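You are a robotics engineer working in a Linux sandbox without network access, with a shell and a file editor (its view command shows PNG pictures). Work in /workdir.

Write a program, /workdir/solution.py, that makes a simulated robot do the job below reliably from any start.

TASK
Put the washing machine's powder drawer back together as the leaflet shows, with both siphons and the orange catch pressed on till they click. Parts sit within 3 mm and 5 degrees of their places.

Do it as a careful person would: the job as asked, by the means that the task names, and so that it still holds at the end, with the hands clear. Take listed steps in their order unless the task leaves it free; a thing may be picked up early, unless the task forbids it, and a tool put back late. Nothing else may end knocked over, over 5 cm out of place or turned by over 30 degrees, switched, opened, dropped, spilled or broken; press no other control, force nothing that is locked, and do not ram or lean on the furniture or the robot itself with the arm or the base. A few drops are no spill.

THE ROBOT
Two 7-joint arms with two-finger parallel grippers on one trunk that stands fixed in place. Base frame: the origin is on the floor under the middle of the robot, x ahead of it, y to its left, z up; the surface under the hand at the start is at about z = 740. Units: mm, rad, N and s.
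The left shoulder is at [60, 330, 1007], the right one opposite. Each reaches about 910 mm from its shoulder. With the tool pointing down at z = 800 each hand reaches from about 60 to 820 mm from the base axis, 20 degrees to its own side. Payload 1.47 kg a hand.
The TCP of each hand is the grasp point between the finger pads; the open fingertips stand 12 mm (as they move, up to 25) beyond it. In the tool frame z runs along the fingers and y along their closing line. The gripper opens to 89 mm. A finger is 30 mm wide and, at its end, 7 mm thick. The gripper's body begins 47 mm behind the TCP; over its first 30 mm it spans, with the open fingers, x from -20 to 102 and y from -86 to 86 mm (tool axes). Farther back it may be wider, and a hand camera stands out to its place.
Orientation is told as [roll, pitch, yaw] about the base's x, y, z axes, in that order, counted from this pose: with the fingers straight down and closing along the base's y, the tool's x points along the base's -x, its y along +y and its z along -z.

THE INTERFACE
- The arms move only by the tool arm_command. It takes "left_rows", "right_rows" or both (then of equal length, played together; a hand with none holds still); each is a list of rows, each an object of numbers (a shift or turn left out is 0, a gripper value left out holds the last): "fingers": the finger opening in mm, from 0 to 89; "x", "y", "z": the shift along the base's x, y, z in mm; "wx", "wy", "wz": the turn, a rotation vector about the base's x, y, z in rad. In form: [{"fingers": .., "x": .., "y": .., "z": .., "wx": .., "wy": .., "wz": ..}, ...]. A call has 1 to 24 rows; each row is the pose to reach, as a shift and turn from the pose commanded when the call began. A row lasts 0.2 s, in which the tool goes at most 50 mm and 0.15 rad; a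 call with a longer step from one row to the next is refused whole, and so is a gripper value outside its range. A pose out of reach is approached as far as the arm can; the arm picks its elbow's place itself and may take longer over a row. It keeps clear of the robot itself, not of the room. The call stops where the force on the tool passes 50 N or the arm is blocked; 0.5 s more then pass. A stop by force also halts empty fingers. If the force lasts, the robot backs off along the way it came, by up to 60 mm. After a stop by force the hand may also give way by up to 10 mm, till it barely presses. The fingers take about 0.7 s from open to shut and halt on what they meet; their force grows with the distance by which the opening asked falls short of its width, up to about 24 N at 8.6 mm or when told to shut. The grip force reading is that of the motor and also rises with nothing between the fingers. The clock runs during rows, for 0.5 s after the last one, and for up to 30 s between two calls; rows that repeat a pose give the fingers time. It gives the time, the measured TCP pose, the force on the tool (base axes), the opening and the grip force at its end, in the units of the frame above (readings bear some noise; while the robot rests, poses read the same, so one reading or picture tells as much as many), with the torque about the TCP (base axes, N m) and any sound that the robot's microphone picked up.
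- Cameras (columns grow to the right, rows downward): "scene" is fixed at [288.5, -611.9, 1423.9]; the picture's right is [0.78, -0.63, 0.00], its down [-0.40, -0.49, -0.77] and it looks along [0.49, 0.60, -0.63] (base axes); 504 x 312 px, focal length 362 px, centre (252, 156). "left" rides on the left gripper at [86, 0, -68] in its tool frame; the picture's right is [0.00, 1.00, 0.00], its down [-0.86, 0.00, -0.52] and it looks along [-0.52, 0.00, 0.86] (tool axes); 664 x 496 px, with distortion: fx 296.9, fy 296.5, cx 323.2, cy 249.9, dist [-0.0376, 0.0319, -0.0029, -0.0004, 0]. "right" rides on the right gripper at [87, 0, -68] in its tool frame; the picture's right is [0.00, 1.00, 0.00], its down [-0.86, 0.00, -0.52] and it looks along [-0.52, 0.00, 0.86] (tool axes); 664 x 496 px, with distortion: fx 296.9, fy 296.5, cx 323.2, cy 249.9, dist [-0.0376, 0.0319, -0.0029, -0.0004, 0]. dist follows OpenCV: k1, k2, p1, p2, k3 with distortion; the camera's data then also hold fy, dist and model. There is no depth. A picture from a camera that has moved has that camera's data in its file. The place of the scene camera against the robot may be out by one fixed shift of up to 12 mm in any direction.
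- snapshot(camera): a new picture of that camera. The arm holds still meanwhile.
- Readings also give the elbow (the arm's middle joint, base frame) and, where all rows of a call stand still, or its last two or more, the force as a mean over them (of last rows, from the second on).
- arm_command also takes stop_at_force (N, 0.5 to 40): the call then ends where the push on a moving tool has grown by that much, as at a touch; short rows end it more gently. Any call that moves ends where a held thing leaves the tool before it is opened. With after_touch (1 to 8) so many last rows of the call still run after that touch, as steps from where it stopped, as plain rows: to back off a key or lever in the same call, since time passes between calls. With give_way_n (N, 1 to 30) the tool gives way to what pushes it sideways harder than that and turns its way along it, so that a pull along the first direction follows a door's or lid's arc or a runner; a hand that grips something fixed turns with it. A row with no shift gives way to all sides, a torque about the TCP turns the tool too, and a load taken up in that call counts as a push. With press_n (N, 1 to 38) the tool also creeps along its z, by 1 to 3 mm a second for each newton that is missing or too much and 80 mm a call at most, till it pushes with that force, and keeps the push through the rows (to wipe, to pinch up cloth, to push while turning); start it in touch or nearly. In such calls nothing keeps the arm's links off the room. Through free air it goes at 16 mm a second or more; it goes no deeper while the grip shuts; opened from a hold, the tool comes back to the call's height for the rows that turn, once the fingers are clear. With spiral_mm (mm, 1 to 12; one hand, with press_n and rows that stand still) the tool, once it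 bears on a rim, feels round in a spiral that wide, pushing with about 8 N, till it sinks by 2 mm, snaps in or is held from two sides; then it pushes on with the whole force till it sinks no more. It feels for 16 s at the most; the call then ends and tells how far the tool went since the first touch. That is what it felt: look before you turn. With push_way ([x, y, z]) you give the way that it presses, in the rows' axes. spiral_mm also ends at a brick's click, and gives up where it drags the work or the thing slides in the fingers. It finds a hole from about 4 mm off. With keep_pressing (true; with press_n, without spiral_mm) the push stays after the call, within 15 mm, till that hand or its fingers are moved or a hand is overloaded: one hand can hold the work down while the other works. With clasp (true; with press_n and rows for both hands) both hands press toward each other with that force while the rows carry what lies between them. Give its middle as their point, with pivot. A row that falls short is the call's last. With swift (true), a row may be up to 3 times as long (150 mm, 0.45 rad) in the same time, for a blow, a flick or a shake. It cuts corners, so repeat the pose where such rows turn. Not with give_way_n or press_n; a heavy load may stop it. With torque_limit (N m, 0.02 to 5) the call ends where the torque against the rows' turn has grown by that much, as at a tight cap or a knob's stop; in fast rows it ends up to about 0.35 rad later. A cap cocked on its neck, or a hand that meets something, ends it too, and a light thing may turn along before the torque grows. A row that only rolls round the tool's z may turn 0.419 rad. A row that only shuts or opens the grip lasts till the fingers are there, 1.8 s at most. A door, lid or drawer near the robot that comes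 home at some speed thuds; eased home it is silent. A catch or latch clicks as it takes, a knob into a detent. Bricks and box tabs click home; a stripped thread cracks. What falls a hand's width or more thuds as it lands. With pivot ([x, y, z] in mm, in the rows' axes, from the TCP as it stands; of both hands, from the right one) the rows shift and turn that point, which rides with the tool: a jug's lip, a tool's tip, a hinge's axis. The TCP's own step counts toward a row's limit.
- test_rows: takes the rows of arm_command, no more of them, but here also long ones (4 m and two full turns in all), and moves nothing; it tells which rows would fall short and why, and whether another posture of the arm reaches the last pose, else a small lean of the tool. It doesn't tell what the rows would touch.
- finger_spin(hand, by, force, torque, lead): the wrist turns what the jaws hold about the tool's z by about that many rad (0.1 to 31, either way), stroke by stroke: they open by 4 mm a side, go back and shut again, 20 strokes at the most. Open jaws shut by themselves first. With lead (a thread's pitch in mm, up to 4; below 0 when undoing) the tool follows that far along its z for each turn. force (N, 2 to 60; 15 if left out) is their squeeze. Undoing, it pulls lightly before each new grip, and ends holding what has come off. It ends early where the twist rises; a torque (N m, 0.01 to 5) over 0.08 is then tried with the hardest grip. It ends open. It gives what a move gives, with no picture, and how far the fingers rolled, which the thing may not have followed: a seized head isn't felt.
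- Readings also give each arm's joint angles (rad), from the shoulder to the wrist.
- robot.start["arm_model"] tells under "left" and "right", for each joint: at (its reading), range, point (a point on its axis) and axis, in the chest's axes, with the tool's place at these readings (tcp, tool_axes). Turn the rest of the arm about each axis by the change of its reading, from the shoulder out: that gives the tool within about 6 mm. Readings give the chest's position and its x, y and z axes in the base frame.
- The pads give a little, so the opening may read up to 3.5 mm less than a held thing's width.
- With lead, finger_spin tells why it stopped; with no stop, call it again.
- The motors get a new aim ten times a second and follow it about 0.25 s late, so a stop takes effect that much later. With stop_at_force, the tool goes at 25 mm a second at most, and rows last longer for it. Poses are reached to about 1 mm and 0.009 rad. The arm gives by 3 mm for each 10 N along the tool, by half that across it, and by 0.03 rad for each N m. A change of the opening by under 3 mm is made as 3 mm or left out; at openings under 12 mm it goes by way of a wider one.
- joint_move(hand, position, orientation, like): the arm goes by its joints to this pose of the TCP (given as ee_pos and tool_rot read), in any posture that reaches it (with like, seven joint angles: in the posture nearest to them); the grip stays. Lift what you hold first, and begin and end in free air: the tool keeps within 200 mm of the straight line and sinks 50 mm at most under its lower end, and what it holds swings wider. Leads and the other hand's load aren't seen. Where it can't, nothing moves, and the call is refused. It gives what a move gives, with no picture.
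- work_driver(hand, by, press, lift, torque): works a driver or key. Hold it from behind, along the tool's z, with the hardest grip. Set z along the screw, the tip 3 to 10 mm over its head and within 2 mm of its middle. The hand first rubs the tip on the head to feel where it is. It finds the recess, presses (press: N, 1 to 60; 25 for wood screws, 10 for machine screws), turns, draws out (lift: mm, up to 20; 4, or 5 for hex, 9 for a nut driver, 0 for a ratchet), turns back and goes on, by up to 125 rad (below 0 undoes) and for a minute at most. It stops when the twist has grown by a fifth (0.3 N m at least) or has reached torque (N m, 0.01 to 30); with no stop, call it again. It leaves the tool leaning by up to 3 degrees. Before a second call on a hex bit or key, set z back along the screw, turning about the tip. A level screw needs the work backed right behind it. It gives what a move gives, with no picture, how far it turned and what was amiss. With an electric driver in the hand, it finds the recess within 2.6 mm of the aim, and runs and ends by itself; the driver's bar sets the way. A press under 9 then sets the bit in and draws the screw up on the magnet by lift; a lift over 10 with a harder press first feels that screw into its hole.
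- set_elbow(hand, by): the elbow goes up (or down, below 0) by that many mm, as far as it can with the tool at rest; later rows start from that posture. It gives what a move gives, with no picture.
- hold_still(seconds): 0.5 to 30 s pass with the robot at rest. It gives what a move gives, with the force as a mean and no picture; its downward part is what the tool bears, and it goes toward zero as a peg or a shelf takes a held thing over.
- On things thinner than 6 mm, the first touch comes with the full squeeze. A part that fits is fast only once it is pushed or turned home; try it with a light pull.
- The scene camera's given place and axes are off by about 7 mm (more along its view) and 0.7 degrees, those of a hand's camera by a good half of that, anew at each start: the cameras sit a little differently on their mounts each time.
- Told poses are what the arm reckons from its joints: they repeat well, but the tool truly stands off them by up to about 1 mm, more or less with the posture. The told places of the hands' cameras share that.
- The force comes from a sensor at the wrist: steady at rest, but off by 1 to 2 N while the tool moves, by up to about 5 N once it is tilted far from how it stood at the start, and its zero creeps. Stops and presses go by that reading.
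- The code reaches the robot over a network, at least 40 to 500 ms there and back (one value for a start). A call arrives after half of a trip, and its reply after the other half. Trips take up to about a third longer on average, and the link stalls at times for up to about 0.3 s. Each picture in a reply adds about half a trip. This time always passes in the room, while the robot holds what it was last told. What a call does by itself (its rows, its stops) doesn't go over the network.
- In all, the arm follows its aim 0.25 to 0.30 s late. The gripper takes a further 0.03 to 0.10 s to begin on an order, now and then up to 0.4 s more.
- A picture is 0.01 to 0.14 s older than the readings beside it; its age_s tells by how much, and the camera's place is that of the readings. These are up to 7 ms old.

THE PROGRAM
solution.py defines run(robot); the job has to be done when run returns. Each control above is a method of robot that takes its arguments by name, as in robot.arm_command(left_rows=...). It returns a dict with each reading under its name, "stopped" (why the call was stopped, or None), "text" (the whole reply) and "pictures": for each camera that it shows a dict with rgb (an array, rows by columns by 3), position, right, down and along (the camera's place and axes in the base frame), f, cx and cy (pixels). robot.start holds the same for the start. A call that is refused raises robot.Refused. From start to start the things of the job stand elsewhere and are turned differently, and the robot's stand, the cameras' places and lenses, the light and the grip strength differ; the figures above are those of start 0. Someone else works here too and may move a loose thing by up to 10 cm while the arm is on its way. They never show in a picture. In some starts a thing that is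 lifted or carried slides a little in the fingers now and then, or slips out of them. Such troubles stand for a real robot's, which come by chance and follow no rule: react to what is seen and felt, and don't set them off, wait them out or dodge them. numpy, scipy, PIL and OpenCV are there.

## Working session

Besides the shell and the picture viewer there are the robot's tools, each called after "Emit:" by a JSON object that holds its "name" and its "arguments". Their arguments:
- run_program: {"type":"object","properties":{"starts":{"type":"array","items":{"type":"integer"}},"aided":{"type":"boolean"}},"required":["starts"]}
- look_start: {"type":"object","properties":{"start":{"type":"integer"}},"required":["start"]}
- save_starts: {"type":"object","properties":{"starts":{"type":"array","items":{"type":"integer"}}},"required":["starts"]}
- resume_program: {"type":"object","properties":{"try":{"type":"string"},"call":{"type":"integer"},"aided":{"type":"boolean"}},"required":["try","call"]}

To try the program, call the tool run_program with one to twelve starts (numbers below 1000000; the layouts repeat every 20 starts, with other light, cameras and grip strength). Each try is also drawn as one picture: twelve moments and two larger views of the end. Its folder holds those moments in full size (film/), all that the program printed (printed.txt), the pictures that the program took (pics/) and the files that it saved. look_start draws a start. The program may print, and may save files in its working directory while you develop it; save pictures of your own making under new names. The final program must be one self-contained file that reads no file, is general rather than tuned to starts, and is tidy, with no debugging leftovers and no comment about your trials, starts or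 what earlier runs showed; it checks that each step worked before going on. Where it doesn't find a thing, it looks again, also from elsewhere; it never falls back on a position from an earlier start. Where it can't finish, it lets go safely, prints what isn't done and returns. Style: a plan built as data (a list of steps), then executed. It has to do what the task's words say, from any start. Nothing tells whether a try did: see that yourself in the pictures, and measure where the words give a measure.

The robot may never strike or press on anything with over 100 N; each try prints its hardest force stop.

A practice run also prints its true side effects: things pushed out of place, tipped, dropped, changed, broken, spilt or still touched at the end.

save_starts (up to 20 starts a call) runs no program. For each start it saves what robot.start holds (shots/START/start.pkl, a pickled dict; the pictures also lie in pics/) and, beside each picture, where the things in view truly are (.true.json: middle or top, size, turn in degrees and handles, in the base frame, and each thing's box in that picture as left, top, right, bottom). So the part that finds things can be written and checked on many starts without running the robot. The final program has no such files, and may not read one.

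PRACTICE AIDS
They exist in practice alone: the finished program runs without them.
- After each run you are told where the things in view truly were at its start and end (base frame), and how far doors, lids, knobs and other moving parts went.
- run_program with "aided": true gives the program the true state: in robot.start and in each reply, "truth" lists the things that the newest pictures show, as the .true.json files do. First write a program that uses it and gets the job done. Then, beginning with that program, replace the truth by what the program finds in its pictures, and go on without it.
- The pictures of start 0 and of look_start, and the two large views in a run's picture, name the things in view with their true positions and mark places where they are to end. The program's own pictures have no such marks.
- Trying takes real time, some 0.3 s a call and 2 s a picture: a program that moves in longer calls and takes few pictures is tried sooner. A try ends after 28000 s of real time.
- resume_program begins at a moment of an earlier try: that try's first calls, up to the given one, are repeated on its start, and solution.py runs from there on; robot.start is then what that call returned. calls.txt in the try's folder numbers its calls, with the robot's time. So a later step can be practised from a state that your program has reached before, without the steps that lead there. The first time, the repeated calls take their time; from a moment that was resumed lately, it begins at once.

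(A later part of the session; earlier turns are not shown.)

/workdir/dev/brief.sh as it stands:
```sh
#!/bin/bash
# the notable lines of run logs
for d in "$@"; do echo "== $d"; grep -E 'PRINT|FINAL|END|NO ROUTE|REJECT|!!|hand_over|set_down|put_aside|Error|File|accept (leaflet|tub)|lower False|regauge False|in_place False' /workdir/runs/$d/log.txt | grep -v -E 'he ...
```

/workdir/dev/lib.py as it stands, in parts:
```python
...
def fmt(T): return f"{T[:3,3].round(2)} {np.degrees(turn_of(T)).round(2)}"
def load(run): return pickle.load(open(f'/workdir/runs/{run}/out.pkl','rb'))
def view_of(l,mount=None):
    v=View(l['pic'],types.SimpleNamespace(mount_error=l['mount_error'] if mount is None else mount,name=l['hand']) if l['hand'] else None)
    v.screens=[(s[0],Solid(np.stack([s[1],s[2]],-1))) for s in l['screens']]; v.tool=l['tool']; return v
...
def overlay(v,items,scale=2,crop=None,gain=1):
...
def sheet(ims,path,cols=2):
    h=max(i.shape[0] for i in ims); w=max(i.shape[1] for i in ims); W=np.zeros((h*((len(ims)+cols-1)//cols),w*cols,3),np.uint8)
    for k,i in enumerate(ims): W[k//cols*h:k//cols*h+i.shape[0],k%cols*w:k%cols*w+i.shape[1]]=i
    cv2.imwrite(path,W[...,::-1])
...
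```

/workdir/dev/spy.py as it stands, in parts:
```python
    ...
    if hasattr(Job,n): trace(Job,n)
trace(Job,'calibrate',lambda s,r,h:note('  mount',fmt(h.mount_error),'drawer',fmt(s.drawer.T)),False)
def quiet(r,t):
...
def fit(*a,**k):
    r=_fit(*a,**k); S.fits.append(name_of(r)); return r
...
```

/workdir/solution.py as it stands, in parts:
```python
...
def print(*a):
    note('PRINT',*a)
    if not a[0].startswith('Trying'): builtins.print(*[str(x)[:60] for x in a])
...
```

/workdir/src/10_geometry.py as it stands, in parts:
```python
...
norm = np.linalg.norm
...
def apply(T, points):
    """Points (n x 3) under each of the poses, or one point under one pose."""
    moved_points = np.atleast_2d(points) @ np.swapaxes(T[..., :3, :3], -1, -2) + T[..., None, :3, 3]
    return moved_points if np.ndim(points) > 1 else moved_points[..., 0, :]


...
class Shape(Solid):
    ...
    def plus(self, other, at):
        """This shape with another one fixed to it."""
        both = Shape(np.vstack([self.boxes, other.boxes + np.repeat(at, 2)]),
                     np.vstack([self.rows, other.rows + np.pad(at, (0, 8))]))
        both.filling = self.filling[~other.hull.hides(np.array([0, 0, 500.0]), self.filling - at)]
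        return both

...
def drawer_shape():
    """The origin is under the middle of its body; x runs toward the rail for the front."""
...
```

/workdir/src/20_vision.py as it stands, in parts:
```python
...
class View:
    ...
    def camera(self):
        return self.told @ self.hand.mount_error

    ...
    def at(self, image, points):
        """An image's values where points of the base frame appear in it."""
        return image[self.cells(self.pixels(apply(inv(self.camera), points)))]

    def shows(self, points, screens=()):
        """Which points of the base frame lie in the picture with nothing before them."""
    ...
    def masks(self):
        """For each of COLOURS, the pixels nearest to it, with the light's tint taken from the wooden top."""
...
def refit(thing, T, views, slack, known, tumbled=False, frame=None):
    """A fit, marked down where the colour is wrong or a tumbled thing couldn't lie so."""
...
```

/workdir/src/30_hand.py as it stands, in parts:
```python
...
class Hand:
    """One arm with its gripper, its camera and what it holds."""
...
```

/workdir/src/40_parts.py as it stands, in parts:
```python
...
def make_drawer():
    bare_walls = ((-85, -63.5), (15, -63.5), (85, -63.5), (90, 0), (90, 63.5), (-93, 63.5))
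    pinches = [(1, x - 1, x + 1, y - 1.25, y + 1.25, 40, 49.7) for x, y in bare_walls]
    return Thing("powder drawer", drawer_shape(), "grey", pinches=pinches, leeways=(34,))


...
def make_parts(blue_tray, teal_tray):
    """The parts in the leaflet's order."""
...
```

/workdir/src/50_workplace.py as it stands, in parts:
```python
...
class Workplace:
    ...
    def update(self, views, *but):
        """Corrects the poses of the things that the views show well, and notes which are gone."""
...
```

```bash
cd /workdir; W=150 N=14 dev/brief.sh 027_start{115,117,118,119,125,126,127} | grep -v -E '^\.\.\.|^END|back together|in_place|accept (leaflet|tub)' | awk '!s[$0]++' ; awk '/install\(softener siphon/{p=1} p' runs/027_start116/log.txt | cut -c1-190 | head -70
```

```text
== 027_start115
!! 230 stopped in row 13 (right hand): the held thing left the tool; the commanded pose is now the measured one
PRINT fit the dosing insert: the dosing insert slipped out of the right hand
!! 251 stopped in row 8 (right hand): the held thing left the tool; the commanded pose is now the measured one
regauge False ['0.73/47'] 0.92/52 [0. 0. 0.] [0. 0. 0.]
!! unfold right [ 1.9  0.3 -2.3  2.1  0.2  1.3 -0.5] [-0.3 -0.2 -0.   2.1 -0.   1.2 -0.3]
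FINAL ivider:[ 0 -1  0]t0 d gate:[0 0 0]t0 siphon:[ 0 -1  0]t0 siphon:[0 0 0]t0 insert:[0 0 0]t0 er lid:[-1 -1  1]t0  catch:[0 0 0]t0  front:[-1  0  0
== 027_start117
!! unfold right [-2.5  0.2  2.3  2.  -0.2  1.3 -0.2] [-0.3 -0.1  0.   2.   0.   1.2 -0.3]
PRINT fit the release catch: the release catch has moved
!! unfold left [ 2.   0.4 -2.2  2.1  0.3  1.3 -0.4] [-0.1 -0.2 -0.   2.1  0.   1.2 -0.1]
FINAL ivider:[ 0 -1  0]t0 d gate:[0 1 0]t0 siphon:[0 0 0]t0 siphon:[0 0 0]t0 insert:[-1  0  0]t0 er lid:[-1  0  1]t0  catch:[0 1 0]t0  front:[0 0 0]t1
== 027_start118
!! unfold left [ 2.2  0.2 -2.5  2.1  0.1  1.2 -0.4] [-0.2 -0.2 -0.   2.1 -0.   1.2 -0.3]
!! 144 heard: thud
!! 144 stopped in row 14 (left hand): the held thing left the tool; the commanded pose is now the measured one
PRINT fit the softener siphon: the softener siphon slipped out of the left hand
hand_over(right, softener siphon, <hand_over 233 grip(w21/29 tip[ 1. -0.  1.] z[-0.97  0.   -0.26] c101) at [660. 108. 824.] next grip(w21/37 tip[ 0. 
!! 186 stopped in row 5 (left hand): the held thing left the tool; the commanded pose is now the measured one
hand_over(left, softener siphon, <hand_over 177 grip(w21/29 tip[-1. -4.  1.] z[-0.26 -0.97 -0.  ] c54) at [660.  13. 825.] next grip(w21/37 tip[-0.  0
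FINAL ivider:[ 1 -1  0]t0 d gate:[0 1 0]t0 siphon:[0 0 0]t0 siphon:[0 0 0]t0 insert:[-1  0  0]t0 er lid:[0 0 1]t0  catch:[0 1 0]t0  front:[-1 -1  0]t0
== 027_start119
!! unfold right [-2.4  0.3  2.2  2.1 -0.2  1.3 -0.1] [-0.3 -0.2  0.   2.1 -0.   1.2 -0.3]
!! unfold right [-2.5  0.3  2.3  2.1 -0.2  1.3 -0.1] [-0.3 -0.2 -0.   2.1 -0.   1.2 -0.3]
PRINT fit the release catch: the left hand missed the release catch
!! unfold left [ 2.   0.4 -2.2  2.1  0.3  1.3 -0.4] [-0.1 -0.2  0.   2.1  0.   1.2 -0.1]
!! 320 stopped in row 8 (left hand): the held thing left the tool; the commanded pose is now the measured one
PRINT fit the release catch: the release catch slipped out of the left hand
hand_over(left, release catch, <hand_over 271 grip(w20/36 tip[ 0. -2. -4.] z[ 0.   -0.71  0.71] c76) at [425. 145. 830.] next grip(w20/36 tip[  0. -18
FINAL ivider:[ 0 -1  0]t0 d gate:[0 1 0]t0 siphon:[0 0 0]t0 siphon:[0 0 0]t0 insert:[0 1 0]t0 er lid:[ 0 -1  1]t0  catch:[0 0 0]t0  front:[0 1 0]t1
== 027_start125
FINAL ivider:[1 0 0]t0 d gate:[ 0 -1  0]t0 siphon:[1 0 0]t0 siphon:[1 0 0]t0 insert:[ 0 -2  0]t0 er lid:[0 0 1]t0  catch:[0 1 0]t0  front:[0 0 0]t1
== 027_start126
REJECT dosing insert 0.54/1064 -
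REJECT softener lid 0.55/1211 -
!! 142 stopped in row 5 (left hand): the held thing left the tool; the commanded pose is now the measured one
PRINT fit the liquid gate: the liquid gate slipped out of the left hand
!! unfold right [-2.5  0.2  2.1  2.  -0.2  1.3 -0.2] [-0.4 -0.1  0.   2.   0.   1.2 -0.4]
!! 315 stopped in row 7 (right hand): the held thing left the tool; the commanded pose is now the measured one
PRINT fit the softener lid: the softener lid slipped out of the right hand
FINAL ivider:[ 0 -1  0]t0 d gate:[-1  1  0]t0 siphon:[0 0 0]t0 siphon:[0 0 0]t0 insert:[-1  0  0]t0 er lid:[1 0 1]t0  catch:[0 1 0]t0  front:[0 0 0]t1
== 027_start127
PRINT fit the bleach siphon: the bleach siphon has moved
!! 246 heard: thud
!! 246 stopped in row 9 (right hand): the held thing left the tool; the commanded pose is now the measured one
!! 268 stopped in row 8 (right hand): the held thing left the tool; the commanded pose is now the measured one
REJECT powder drawer 0.29/2709 [410 -10 772] lean 0 yaw -91 | err [-2  2  3] 0 -91
PRINT fit the drawer front: the powder drawer has been moved
!! unfold left [ 0.2 -0.2 -0.3  1.8 -0.1  1.5 -0.1] [ 0.9 -0.4 -0.4  2.1 -0.3  1.2  0.7]
!! unfold right [-1.7  0.7  2.3  2.1 -0.3  1.4  2.3] [ 0.6 -0.5 -0.3  2.2 -0.2  1.1  0.4]
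REJECT powder drawer 0.29/2706 [411 -10 774] lean 0 yaw -90 | err [-1  2  5] 0 -91
install(softener siphon) #138
  examine(softener siphon) #138
    accept softener siphon 0.77/276 [709 254 763] lean 0 yaw 136 | err [ 0 -2  0] 0 -92
  take(left, softener siphon, grip(w21/37 tip[ 0.  0. 21.] z[-0. -0. -1.] c17)) #144
  insert(left, softener siphon, <insert 22 grip(w21/37 tip[ 0.  0. 21.] z[-0. -0. -1.] c17) at [578. -26. 748.]>) #150
    !! 152 left hand out of reach, approached as far as the arm can: row 6 (row 6: joint 1 at its end (1 is at the shoulder); short by 18.0 mm and 0.017 rad)
  insert(left, softener siphon, <insert 26 grip(w21/37 tip[ 0.  0. 21.] z[-0. -0. -1.] c17) at [578. -26. 748.]>) #152
    !! 153 left hand out of reach, approached as far as the arm can: row 2 (row 2: joint 1 at its end (1 is at the shoulder); short by 4.0 mm and 0.035 rad)
  insert(left, softener siphon, <insert 34 grip(w21/37 tip[ 0.  0. 21.] z[-0. -0. -1.] c17) at [578. -26. 748.]>) #153
    !! 154 left hand out of reach, approached as far as the arm can: row 3 (row 3: joint 1 at its end (1 is at the shoulder); short by 5.0 mm and 0.087 rad)
  put_aside(left) #154
    set_down(left, softener siphon, <set_down 90 grip(w21/37 tip[ 0.  0. 21.] z[-0. -0. -1.] c17) at [700. 100. 740.]>) #154
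  examine(softener siphon) #158
    accept softener siphon 0.77/414 [701  99 759] lean 0 yaw 167 | err [ 0 -1  0] 0 -127
  take(left, softener siphon, grip(w21/37 tip[ 0. -0. 21.] z[-0.  0. -1.] c19)) #167
  insert(left, softener siphon, <insert 24 grip(w21/37 tip[ 0. -0. 21.] z[-0.  0. -1.] c19) at [579. -27. 748.]>) #173
    !! 174 left hand out of reach, approached as far as the arm can: row 11 (row 11: joint 1 at its end (1 is at the shoulder); short by 10.0 mm and 0.0 rad)
  insert(left, softener siphon, <insert 27 grip(w21/37 tip[ 0. -0. 21.] z[-0.  0. -1.] c19) at [579. -27. 748.]>) #174
    !! 175 left hand out of reach, approached as far as the arm can: row 2 (row 2: joint 1 at its end (1 is at the shoulder); short by 4.0 mm and 0.052 rad)
  insert(left, softener siphon, <insert 35 grip(w21/37 tip[ 0. -0. 21.] z[-0.  0. -1.] c19) at [579. -27. 748.]>) #175
    !! 176 left hand out of reach, approached as far as the arm can: row 3 (row 3: joint 1 at its end (1 is at the shoulder); short by 6.0 mm and 0.087 rad)
  put_aside(left) #176
    set_down(left, softener siphon, <set_down 93 grip(w21/37 tip[ 0. -0. 21.] z[-0.  0. -1.] c19) at [700. 120. 740.]>) #176
  examine(softener siphon) #180
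    accept softener siphon 0.79/415 [700 119 759] lean 0 yaw -126 | err [-1 -2  0] 0 -59
  take(left, softener siphon, grip(w21/37 tip[-0.  0. 21.] z[ 0. -0. -1.] c17)) #189
  insert(left, softener siphon, <insert 22 grip(w21/37 tip[-0.  0. 21.] z[ 0. -0. -1.] c17) at [578. -27. 748.]>) #195
    !! 196 left hand out of reach, approached as far as the arm can: row 13 (row 13: joint 1 at its end (1 is at the shoulder); short by 18.0 mm and 0.0 rad)
  insert(left, softener siphon, <insert 25 grip(w21/37 tip[-0.  0. 21.] z[ 0. -0. -1.] c17) at [578. -27. 748.]>) #196
    !! 197 left hand out of reach, approached as far as the arm can: row 2 (row 2: joint 1 at its end (1 is at the shoulder); short by 4.0 mm and 0.035 rad)
  insert(left, softener siphon, <insert 33 grip(w21/37 tip[-0.  0. 21.] z[ 0. -0. -1.] c17) at [578. -27. 748.]>) #197
    !! 198 left hand out of reach, approached as far as the arm can: row 3 (row 3: joint 1 at its end (1 is at the shoulder); short by 5.0 mm and 0.07 rad)
  put_aside(left) #198
    set_down(left, softener siphon, <set_down 89 grip(w21/37 tip[-0.  0. 21.] z[ 0. -0. -1.] c17) at [700. 120. 740.]>) #198
  examine(softener siphon) #202
    accept softener siphon 0.78/413 [699 120 759] lean 0 yaw -131 | err [-1 -1  0] 0 -45
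  take(left, softener siphon, grip(w21/37 tip[ 0. -0. 21.] z[-0.  0. -1.] c17)) #211
  insert(left, softener siphon, <insert 22 grip(w21/37 tip[ 0. -0. 21.] z[-0.  0. -1.] c17) at [578. -27. 748.]>) #217
    !! 218 left hand out of reach, approached as far as the arm can: row 13 (row 13: joint 1 at its end (1 is at the shoulder); short by 16.0 mm and 0.017 rad)
  insert(left, softener siphon, <insert 26 grip(w21/37 tip[ 0. -0. 21.] z[-0.  0. -1.] c17) at [578. -27. 748.]>) #218
    !! 219 left hand out of reach, approached as far as the arm can: row 2 (row 2: joint 1 at its end (1 is at the shoulder); short by 4.0 mm and 0.052 rad)
  insert(left, softener siphon, <insert 34 grip(w21/37 tip[ 0. -0. 21.] z[-0.  0. -1.] c17) at [578. -27. 748.]>) #219
    !! 220 left hand out of reach, approached as far as the arm can: row 2 (row 2: joint 1 at its end (1 is at the shoulder); short by 3.0 mm and 0.035 rad)
  put_aside(left) #220
    set_down(left, softener siphon, <set_down 91 grip(w21/37 tip[ 0. -0. 21.] z[-0.  0. -1.] c17) at [700. 120. 740.]>) #220
  examine(softener siphon) #224
    accept softener siphon 0.80/415 [701 118 759] lean 0 yaw -130 | err [ 0 -2  0] 0 -40
  take(left, softener siphon, grip(w21/37 tip[-0.  0. 21.] z[ 0. -0. -1.] c17)) #233
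  insert(left, softener siphon, <insert 22 grip(w21/37 tip[-0.  0. 21.] z[ 0. -0. -1.] c17) at [578. -27. 748.]>) #239
    !! 240 left hand out of reach, approached as far as the arm can: row 12 (row 12: joint 1 at its end (1 is at the shoulder); short by 3.0 mm and 0.0 rad)
  insert(left, softener siphon, <insert 26 grip(w21/37 tip[-0.  0. 21.] z[ 0. -0. -1.] c17) at [578. -27. 748.]>) #240
    !! 241 left hand out of reach, approached as far as the arm can: row 2 (row 2: joint 1 at its end (1 is at the shoulder); short by 3.0 mm and 0.035 rad)
  insert(left, softener siphon, <insert 34 grip(w21/37 tip[-0.  0. 21.] z[ 0. -0. -1.] c17) at [578. -27. 748.]>) #241
    !! 242 left hand out of reach, approached as far as the arm can: row 3 (row 3: joint 1 at its end (1 is at the shoulder); short by 5.0 mm and 0.087 rad)
  put_aside(left) #242
    set_down(left, softener siphon, <set_down 91 grip(w21/37 tip[-0.  0. 21.] z[ 0. -0. -1.] c17) at [700. 120. 740.]>) #242
  examine(softener siphon) #246
    accept softener siphon 0.79/410 [700 119 759] lean 0 yaw 166 | err [ 0 -2  0] 0 -25
  take(left, softener siphon, grip(w21/37 tip[ 0. -0. 21.] z[-0.  0. -1.] c17)) #255
  insert(left, softener siphon, <insert 22 grip(w21/37 tip[ 0. -0. 21.] z[-0.  0. -1.] c17) at [577. -27. 748.]>) #261
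    !! 262 left hand out of reach, approached as far as the arm can: row 13 (row 13: joint 1 at its end (1 is at the shoulder); short by 16.0 mm and 0.0 rad)
  insert(left, softener siphon, <insert 26 grip(w21/37 tip[ 0. -0. 21.] z[-0.  0. -1.] c17) at [577. -27. 748.]>) #262
    !! 263 left hand out of reach, approached as far as the arm can: row 2 (row 2: joint 1 at its end (1 is at the shoulder); short by 3.0 mm and 0.052 rad)
  insert(left, softener siphon, <insert 33 grip(w21/37 tip[ 0. -0. 21.] z[-0.  0. -1.] c17) at [577. -27. 748.]>) #263
    !! 264 left hand out of reach, approached as far as the arm can: row 2 (row 2: joint 1 at its end (1 is at the shoulder); short by 3.0 mm and 0.035 rad)
  put_aside(left) #264
    set_down(left, softener siphon, <set_down 90 grip(w21/37 tip[ 0. -0. 21.] z[-0.  0. -1.] c17) at [700. 120. 740.]>) #264
  examine(softener siphon) #268
    accept softener siphon 0.78/413 [701 118 759] lean 0 yaw -159 | err [ 0 -2  0] 0 11
  take(left, softener siphon, grip(w21/37 tip[ 0. -0. 21.] z[-0.  0. -1.] c17)) #277
```

```bash
cd /workdir/dev && python - <<'E'
from lib import *
st=pickle.load(open(sorted(glob.glob('/workdir/shots/*/start.pkl'))[0],'rb'))
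for h in('left','right'):
    m=st['arm_model'][h]; print(h,{k:np.round(v,2).tolist() for k,v in m.items()})
E
grep -h "out of reach" ../runs/0{1[2-9],2*}_*/log.txt | sed 's/.*(row [0-9]*: //; s/; short.*//' | sort | uniq -c; grep -l "out of reach" ../runs/0{1[2-9],2*}_*/log.txt
cat > peek3.py <<'E'
import numpy as np
def run(robot):
    r=robot.start
    for k in ('left_ee_pos','left_tool_rot','left_joint angles','left_elbow'): print(k,r.get(k))
E
cp peek3.py ../solution.py
```

```text
      7 PRINT Trying to fit the softener siphon: the right hand stopped: out of reach
     43 joint 1 at its end (1 is at the shoulder)
      1 joint 4 at its end (1 is at the shoulder)
      2 the arm would meet the robot's body
../runs/015_start27/log.txt
../runs/019_start45/log.txt
../runs/027_start116/log.txtTraceback (most recent call last):
  File "<stdin>", line 4, in <module>
    return _wrapfunc(a, 'round', decimals=decimals, out=out)
    return _wrapit(obj, method, *args, **kwds)
    result = getattr(arr, method)(*args, **kwds)
numpy._core._exceptions._UFuncOutputCastingError: Cannot cast ufunc 'multiply' output from dtype('float64') to dtype('bool') with casting rule 'same_kind'
```

Emit:
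{"name": "resume_program", "arguments": {"try": "027_start116", "call": 152}}

```text
start 116: the program ran to its end; ended at 427 s after 0 calls; force stops 0; side effects: dd softener is still touched; picture: runs/028_start116/film.png
truly, at the start (base frame, mm): powder drawer middle [639.0, 15.0, 769.0], turned 97.0 degrees; liquid gate middle [715.0, 396.0, 775.0], turned -92.0 degrees; lane divider middle [712.0, 326.0, 775.0], turned -92.0 degrees; dosing insert middle [590.0, -245.0, 776.0], turned -90.0 degrees; softener lid middle [695.0, -255.0, 756.0], turned -90.0 degrees; drawer front middle [645.0, -355.0, 780.0], turned -90.0 degrees; softener siphon middle [709.0, 256.0, 763.0], turned -92.0 degrees; bleach siphon middle [615.0, 390.0, 763.0], turned -92.0 degrees; release catch middle [610.0, 290.0, 751.0], turned -92.0 degrees; teal parts tray middle [645.0, -290.0, 746.0], turned -90.0 degrees
truly, at the end (base frame, mm): powder drawer middle [547.0, 10.0, 769.0], turned -90.0 degrees; liquid gate middle [516.0, 45.0, 775.0], turned -90.0 degrees; lane divider middle [579.0, 19.0, 775.0], turned -90.0 degrees; dosing insert middle [590.0, -245.0, 776.0], turned -90.0 degrees; softener lid middle [695.0, -255.0, 756.0], turned -90.0 degrees; drawer front middle [645.0, -355.0, 780.0], turned -90.0 degrees; softener siphon middle [654.0, 8.0, 850.0], turned -106.0 degrees; bleach siphon middle [615.0, 390.0, 763.0], turned -92.0 degrees; release catch middle [610.0, 290.0, 751.0], turned -92.0 degrees; drawer leaflet middle [942.0, 16.0, 873.0], turned -95.0 degrees; teal parts tray middle [645.0, -290.0, 746.0], turned -90.0 degrees; blue parts tray middle [667.0, 327.0, 749.0], turned -92.0 degrees
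left_ee_pos [652.2, 6.5, 876.7]
left_tool_rot [0.002, 0.001, 2.908]
left_joint angles [3.06, -1.342, -1.588, 1.025, -1.367, 1.67, 0.717]
left_elbow [349.0, 301.1, 1072.0]
```

```bash
cd /workdir && awk '/install\(drawer front/{p=1} p' runs/027_start127/log.txt | cut -c1-150 | head -40; cd dev; python - <<'E'
from lib import *
st=pickle.load(open(sorted(glob.glob('/workdir/shots/*/start.pkl'))[0],'rb'))
h=Hand(types.SimpleNamespace(start=st),'left'); print(h.upper_arm,h.forearm,st['arm_model']['left']['range'])
L=load('027_start127'); i=next(k for k,l in enumerate(L) if 'release catch' in l['fitted']); parts={p.name:p for p in make_parts(None,None)}; ims=[]
for l in L[i:i+10]:
    shape=drawer_shape()
    for n in l['fitted']: shape=shape.plus(parts[n].shape,parts[n].place)
    v=view_of(l); T=l['things']['powder drawer']; s=fit(shape,T,[v],(2,2,.7,.004,.004,.015)); print(l['call'],l['tag'][-40:],l['hand'],round(s.score,2),s.count,norm(v.camera[:3,3]-T[:3,3]).round())
    if len(ims)<4: ims.append(overlay(v,[(shape,s.T,(255,0,0),[])],1))
sheet(ims,'/tmp/a.png',2)
E
```

```text
install(drawer front) #377
  examine(drawer front) #377
    accept drawer front 0.69/637 [ 589 -399  779] lean 0 yaw -94 | err [ 1  1 -1] 0 -95
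  take(right, drawer front, grip(w12/28 tip[ 4.  0. 58.] z[ 0. -0. -1.] c19)) #382
  insert(right, drawer front, <insert 25 grip(w12/28 tip[ 4.  0. 58.] z[ 0. -0. -1.] c19) at [ 412. -143.  742.]>) #388
    drawer by left 0.59/1437 [ 0.3 -1.2 -1. ] [0.2 0.  0. ]
    drawer by right 0.65/1279 [-2.7 -0.1 -0.6] [-0.   0.2 -0.4]
    regauge True ['0.64/595'] 0.65/596 [-1.9 -0.1  1.2] [-0.  -0.1 -0.2]
    drawer by right 0.63/1169 [ 0.3 -0.2  0.2] [-0.   0.1  0. ]
    !! 399 the right tool went since the first touch: [-1.2, -3.7, -48.4]
    !! 399 stopped in row 3 (right hand): it sank and bears again, or is held from two sides; the commanded pose is now the measured one
    regauge True ['0.67/138'] 0.72/143 [-0.3  0.1  0.5] [ 0.5  1.6 -0.1]
    lower True [ 2.7  1.2 -0.8] [ 1.5  0.6 -0.2]
  examine(drawer front) #402
    accept drawer front 0.76/664 [ 411 -143  777] lean 0 yaw -90 | err [ 1  1 -1] 1 -91
  in_place False [2.3 1.4 1.3] [-0.  0. -0.]
  take(right, drawer front, grip(w12/28 tip[ 4.  0. 58.] z[ 0. -0. -1.] c23)) #408
  insert(right, drawer front, <insert 29 grip(w12/28 tip[ 4.  0. 58.] z[ 0. -0. -1.] c23) at [ 409. -141.  740.]>) #414
    drawer by left 0.57/1442 [3.2 0.  0.3] [-0.1  0.2 -0. ]
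    drawer by right 0.60/1255 [-2.9 -0.2 -0.4] [-0.1  0.1 -0.1]
    regauge True ['0.63/597'] 0.65/597 [-1.4 -0.5  1.5] [-0.3 -0.   0.1]
    drawer by right 0.57/1173 [ 0.4 -0.3  0. ] [-0.1  0.  -0. ]
    !! 424 the right tool went since the first touch: [0.7, -1.8, -48.1]
    !! 424 stopped in row 3 (right hand): it sank and bears again, or is held from two sides; the commanded pose is now the measured one
    regauge True ['0.57/135'] 0.64/138 [ 1.   0.4 -1. ] [ 0.3  0.4 -0.4]
    lower True [1.6 1.8 0.8] [ 0.2  1.  -0.2]
  examine(drawer front) #427
    REJECT powder drawer 0.29/2709 [410 -10 772] lean 0 yaw -91 | err [-2  2  3] 0 -91
PRINT Trying to fit the drawer front: the powder drawer has been moved
survey() #433
  !! unfold left [ 0.2 -0.2 -0.3  1.8 -0.1  1.5 -0.1] [ 0.9 -0.4 -0.4  2.1 -0.3  1.2  0.7]
  !! unfold right [-1.7  0.7  2.3  2.1 -0.3  1.4  2.3] [ 0.6 -0.5 -0.3  2.2 -0.2  1.1  0.4]
  accept powder drawer 0.52/2673 [411 -10 774] lean 0 yaw -90 | err [-1  2  5] 0 -91
install(drawer front) #451
  examine(drawer front) #451
    REJECT powder drawer 0.29/2706 [411 -10 774] lean 0 yaw -90 | err [-1  2  5] 0 -91
PRINT Trying to fit the drawer front: the powder drawer has been moved
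survey() #456
  !! unfold left [ 1.  -0.4 -0.9  1.8 -0.3  1.5  0.1] [ 0.9 -0.3 -0.4  2.1 -0.3  1.1  0.6]
  !! unfold right [ 0.5 -0.4 -0.2  2.1  0.2  1.4  1.9] [ 0.7 -0.4 -0.4  2.1 -0.3  1.1  0.4]
297.705710391991 351.18796961171665 [[-3.05433, 3.05433], [-2.02458, 2.05949], [-3.05433, 3.05433], [-0.05236, 3.15905], [-3.05433, 3.05433], [-1.65806, 3.10669], [-3.05433, 3.05433]]
380 ocate examine look_closely look_at _look right 0.66 307 525.0
382 ocate examine look_closely look_at _look right 0.69 71 522.0
384 run carry_out install pick_up take _look right 0.51 260 518.0
393 y_out install deliver insert gauge _look left 0.59 1437 281.0
394 y_out install deliver insert gauge _look right 0.56 1566 279.0
396 n carry_out install deliver insert _look right 0.57 1437 264.0
400 y_out install deliver insert lower _look right 0.48 888 228.0
406 ocate examine look_closely look_at _look right 0.57 1565 271.0
408 ocate examine look_closely look_at _look right 0.54 1505 314.0
410 run carry_out install pick_up take _look right 0.54 1332 256.0
```

View /tmp/a.png

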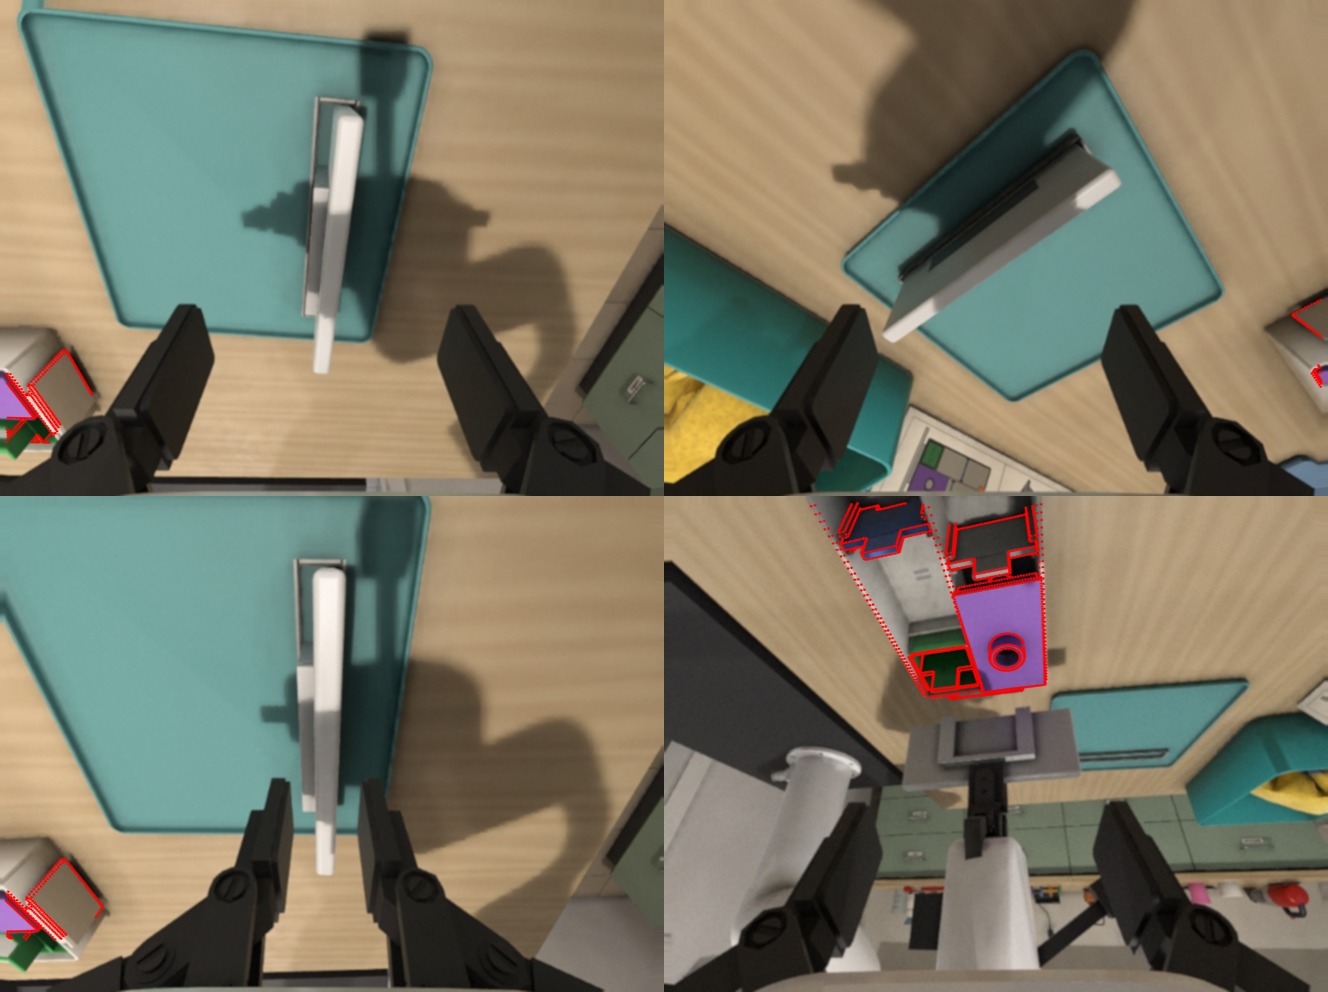

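```bash
cd /workdir && grep -h -E "mount|berth" runs/027_start127/log.txt | cut -c1-150; awk '/install\(drawer front/{p=1} p' runs/027_start127/log.txt | cut -c1-150 | tail -n +41 | grep -v unfold | head -30; for r in runs/027_*; do echo -n "$r "; grep -A1 -h "drawer by" $r/log.txt | python3 -c "
import sys,re,numpy as np
L=[l for l in sys.stdin if 'drawer by' in l]; D=[]
for a,b in zip(L,L[1:]):
    if a.split()[2]!=b.split()[2]: D.append(np.linalg.norm(np.array(re.findall(r'\[([^\]]*)\]',b)[0].split(),float)[:2]))
print(np.round(D,1))"; done; cd dev; python - <<'E'
from lib import *
L=load('027_start127'); parts={p.name:p for p in make_parts(None,None)}; d=make_drawer()
for l in [l for l in L if 427<=l['call']<=434 or 451<=l['call']<=457]:
    shape=drawer_shape()
    for n in l['fitted']: shape=shape.plus(parts[n].shape,parts[n].place)
    d.shape=shape; v=view_of(l); T=l['things']['powder drawer']; K=[(l['things']['drawer front'],parts['drawer front'].shape)]; sl=(2,2,.7,.004,.004,.015)
    s=fit(shape,T,[v],sl,K); r=refit(d,T,[v],sl,K); print(l['call'],l['hand'],round(s.score,2),round(r.score,2),s.count,len(shape.filling),fmt(s.T))
E
```

```text
  berth [410.    0.3 740. ] [  0.   0. -90.]
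  mount [-1.9 -1.4 -6.7] [-0.7  0.5  0.1] drawer [405.   -3.7 740. ] [  0.    0.  -89.7]
  mount [-0.9  1.2 -1. ] [-0.5 -0.1 -0.3] drawer [405.8  -3.5 740. ] [  0.    0.  -89.8]
  REJECT powder drawer 0.30/3238 [411 -10 774] lean 0 yaw -90 | err [-1  2  5] 0 -91
PRINT Trying to fit the drawer front: the powder drawer is not to be seen
survey() #474
  REJECT powder drawer 0.30/2022 [411 -10 774] lean 0 yaw -90 | err [-1  2  5] 0 -91
PRINT Trying to fit the drawer front: the powder drawer is not to be seen
survey() #492
  accept powder drawer 0.60/2968 [411  -9 774] lean 0 yaw -90 | err [-1  3  5] 0 -91
install(drawer front) #510
  examine(drawer front) #510
    accept drawer front 0.71/677 [ 411 -143  777] lean 0 yaw -91 | err [ 1  1 -1] 1 -91
  in_place True [ 2.4  1.1 -0. ] [ 0.   0.  -0.1]
inspect() #515
  accept powder drawer 0.60/5945 [413 -18 776] lean 0 yaw -91 | err [ 1 -6  7] 0 -91
  in_place True [ 0.3 -1.3  0.3] [ 0.1 -0.3 -0. ]
  in_place True [0.  0.4 0.2] [-0.3  0.1 -0.1]
  in_place True [-0.  -0.4  0.2] [-0.5 -0.3 -0.2]
  in_place True [-1.   0.1  0.2] [0.3 0.3 0.7]
  in_place True [-1.5 -0.5  0.9] [-0.  -0.1  0.3]
  in_place True [ 0.  -0.3  0.6] [-0.4  0.4 -0. ]
  in_place True [ 0.6  0.1 -0.4] [ 0.1  1.2 -0.1]
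withdraw() #522
PRINT The drawer is back together.
FINAL ivider:[ 0 -1  0]t0 d gate:[1 0 0]t0 siphon:[0 0 0]t0 siphon:[0 0 0]t0 insert:[0 0 0]t0 er lid:[-1  0  1]t0  catch:[0 0 0]t0  front:[0 0 0]t1
END t 1175.2 cpu 200.509207781 pics 153
runs/027_start115 [1.7 0.2 1.7 2.1 1.1 0.6 1.5 0.4 1.6 1.  2.7 1.1]
runs/027_start116 [0.7 0.8 0.9]
runs/027_start117 [1.4 0.6 0.1 1.5 1.6 1.2 1.  2.  1.3 2.1 1.1 2.8]
runs/027_start118 [1.1 1.2 1.  0.8 1.  1.1 0.6 0.9 1.  1.7 2.1 1.7]
runs/027_start119 [1.  0.6 1.1 0.5 1.1 0.4 1.  0.3 0.8 0.4 1.4 1.4 0.5 1.6]
runs/027_start125 [1.1 1.  1.  1.4 1.  1.1 1.3 0.8 0.6 1.3 1.1 0.7]
runs/027_start126 [1.  0.1 0.3 0.3 1.2 0.5 0.4 0.8 1.1 0.6 1.  0.6]
runs/027_start127 [1.4 1.6 1.1 1.3 0.9 0.4 0.3 1.1 1.3 0.6 1.5 2.7 3.2 2.9]
431 right 0.61 0.27 1380 17 [410.13  -5.84 738.13] [ -0.06   0.26 -90.69]
433 right 0.68 0.37 1342 17 [412.16  -6.57 740.28] [  0.13  -0.2  -90.49]
454 right 0.61 0.27 1368 17 [410.7   -5.95 738.86] [ -0.01   0.22 -90.66]
456 right 0.66 0.36 1343 17 [412.4   -6.5  740.53] [  0.18  -0.16 -90.51]
```

```bash
cd /workdir/dev; python - <<'E'
from lib import *
import collections
parts={p.name:p for p in make_parts(None,None)}; F=drawer_shape().filling
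for run in ['027_start127','027_start115','027_start117','027_start118','027_start119','027_start125','027_start126']:
    L=load(run); out=[]
    for sel in (lambda l:len(l['fitted'])<1 and 'calibrate' in l['tag'], lambda l:len(l['fitted'])>=6 and 'look_closely' in l['tag']):
        cnt=collections.Counter(); low=1
        for l in [l for l in L if sel(l)][-8:]:
            v=view_of(l); P=apply(l['things']['powder drawer'],F); P=P[v.shows(P)]
            if len(P)<10: continue
            h={c:v.at(m,P).mean() for c,m in v.masks.items()}; cnt.update(h); low=min(low,sum(h[c] for c in('grey','blue','green','purple','orange')))
        n=sum(cnt.values())-cnt['paper']; out.append({c:round(x/n,2) for c,x in cnt.most_common(4)}|{'low':round(low,2)})
    print(run,*[str(o).replace('np.float64','') for o in out])
E
```

```text
027_start127 {'grey': (0.95), 'paper': (0.82), 'wood': (0.05), 'green': (0.01), 'low': (0.75)} {'grey': (0.46), 'paper': (0.44), 'purple': (0.27), 'green': (0.11), 'low': (0.88)}
027_start115 {'grey': (0.93), 'paper': (0.71), 'wood': (0.06), 'green': (0.02), 'low': (0.79)} {'grey': (0.44), 'paper': (0.33), 'purple': (0.24), 'orange': (0.11), 'low': (0.5)}
027_start117 {'grey': (0.95), 'paper': (0.77), 'wood': (0.03), 'green': (0.02), 'low': (0.88)} {'grey': (0.54), 'paper': (0.42), 'purple': (0.26), 'green': (0.09), 'low': (0.92)}
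027_start118 {'grey': (0.93), 'paper': (0.83), 'wood': (0.05), 'green': (0.02), 'low': (0.83)} {'grey': (0.48), 'paper': (0.4), 'purple': (0.29), 'green': (0.11), 'low': (0.87)}
027_start119 {'grey': (0.98), 'paper': (0.73), 'green': (0.02), 'wood': (0.0), 'low': 1} {'grey': (0.53), 'paper': (0.37), 'purple': (0.22), 'orange': (0.11), 'low': (0.96)}
027_start125 {'grey': (0.92), 'paper': (0.69), 'wood': (0.08), 'green': (0.01), 'low': (0.79)} {'grey': (0.52), 'paper': (0.39), 'purple': (0.22), 'green': (0.09), 'low': (0.84)}
027_start126 {'grey': (0.96), 'paper': (0.69), 'wood': (0.03), 'green': (0.01), 'low': (0.88)} {'grey': (0.48), 'paper': (0.37), 'purple': (0.26), 'green': (0.11), 'low': (0.77)}
```

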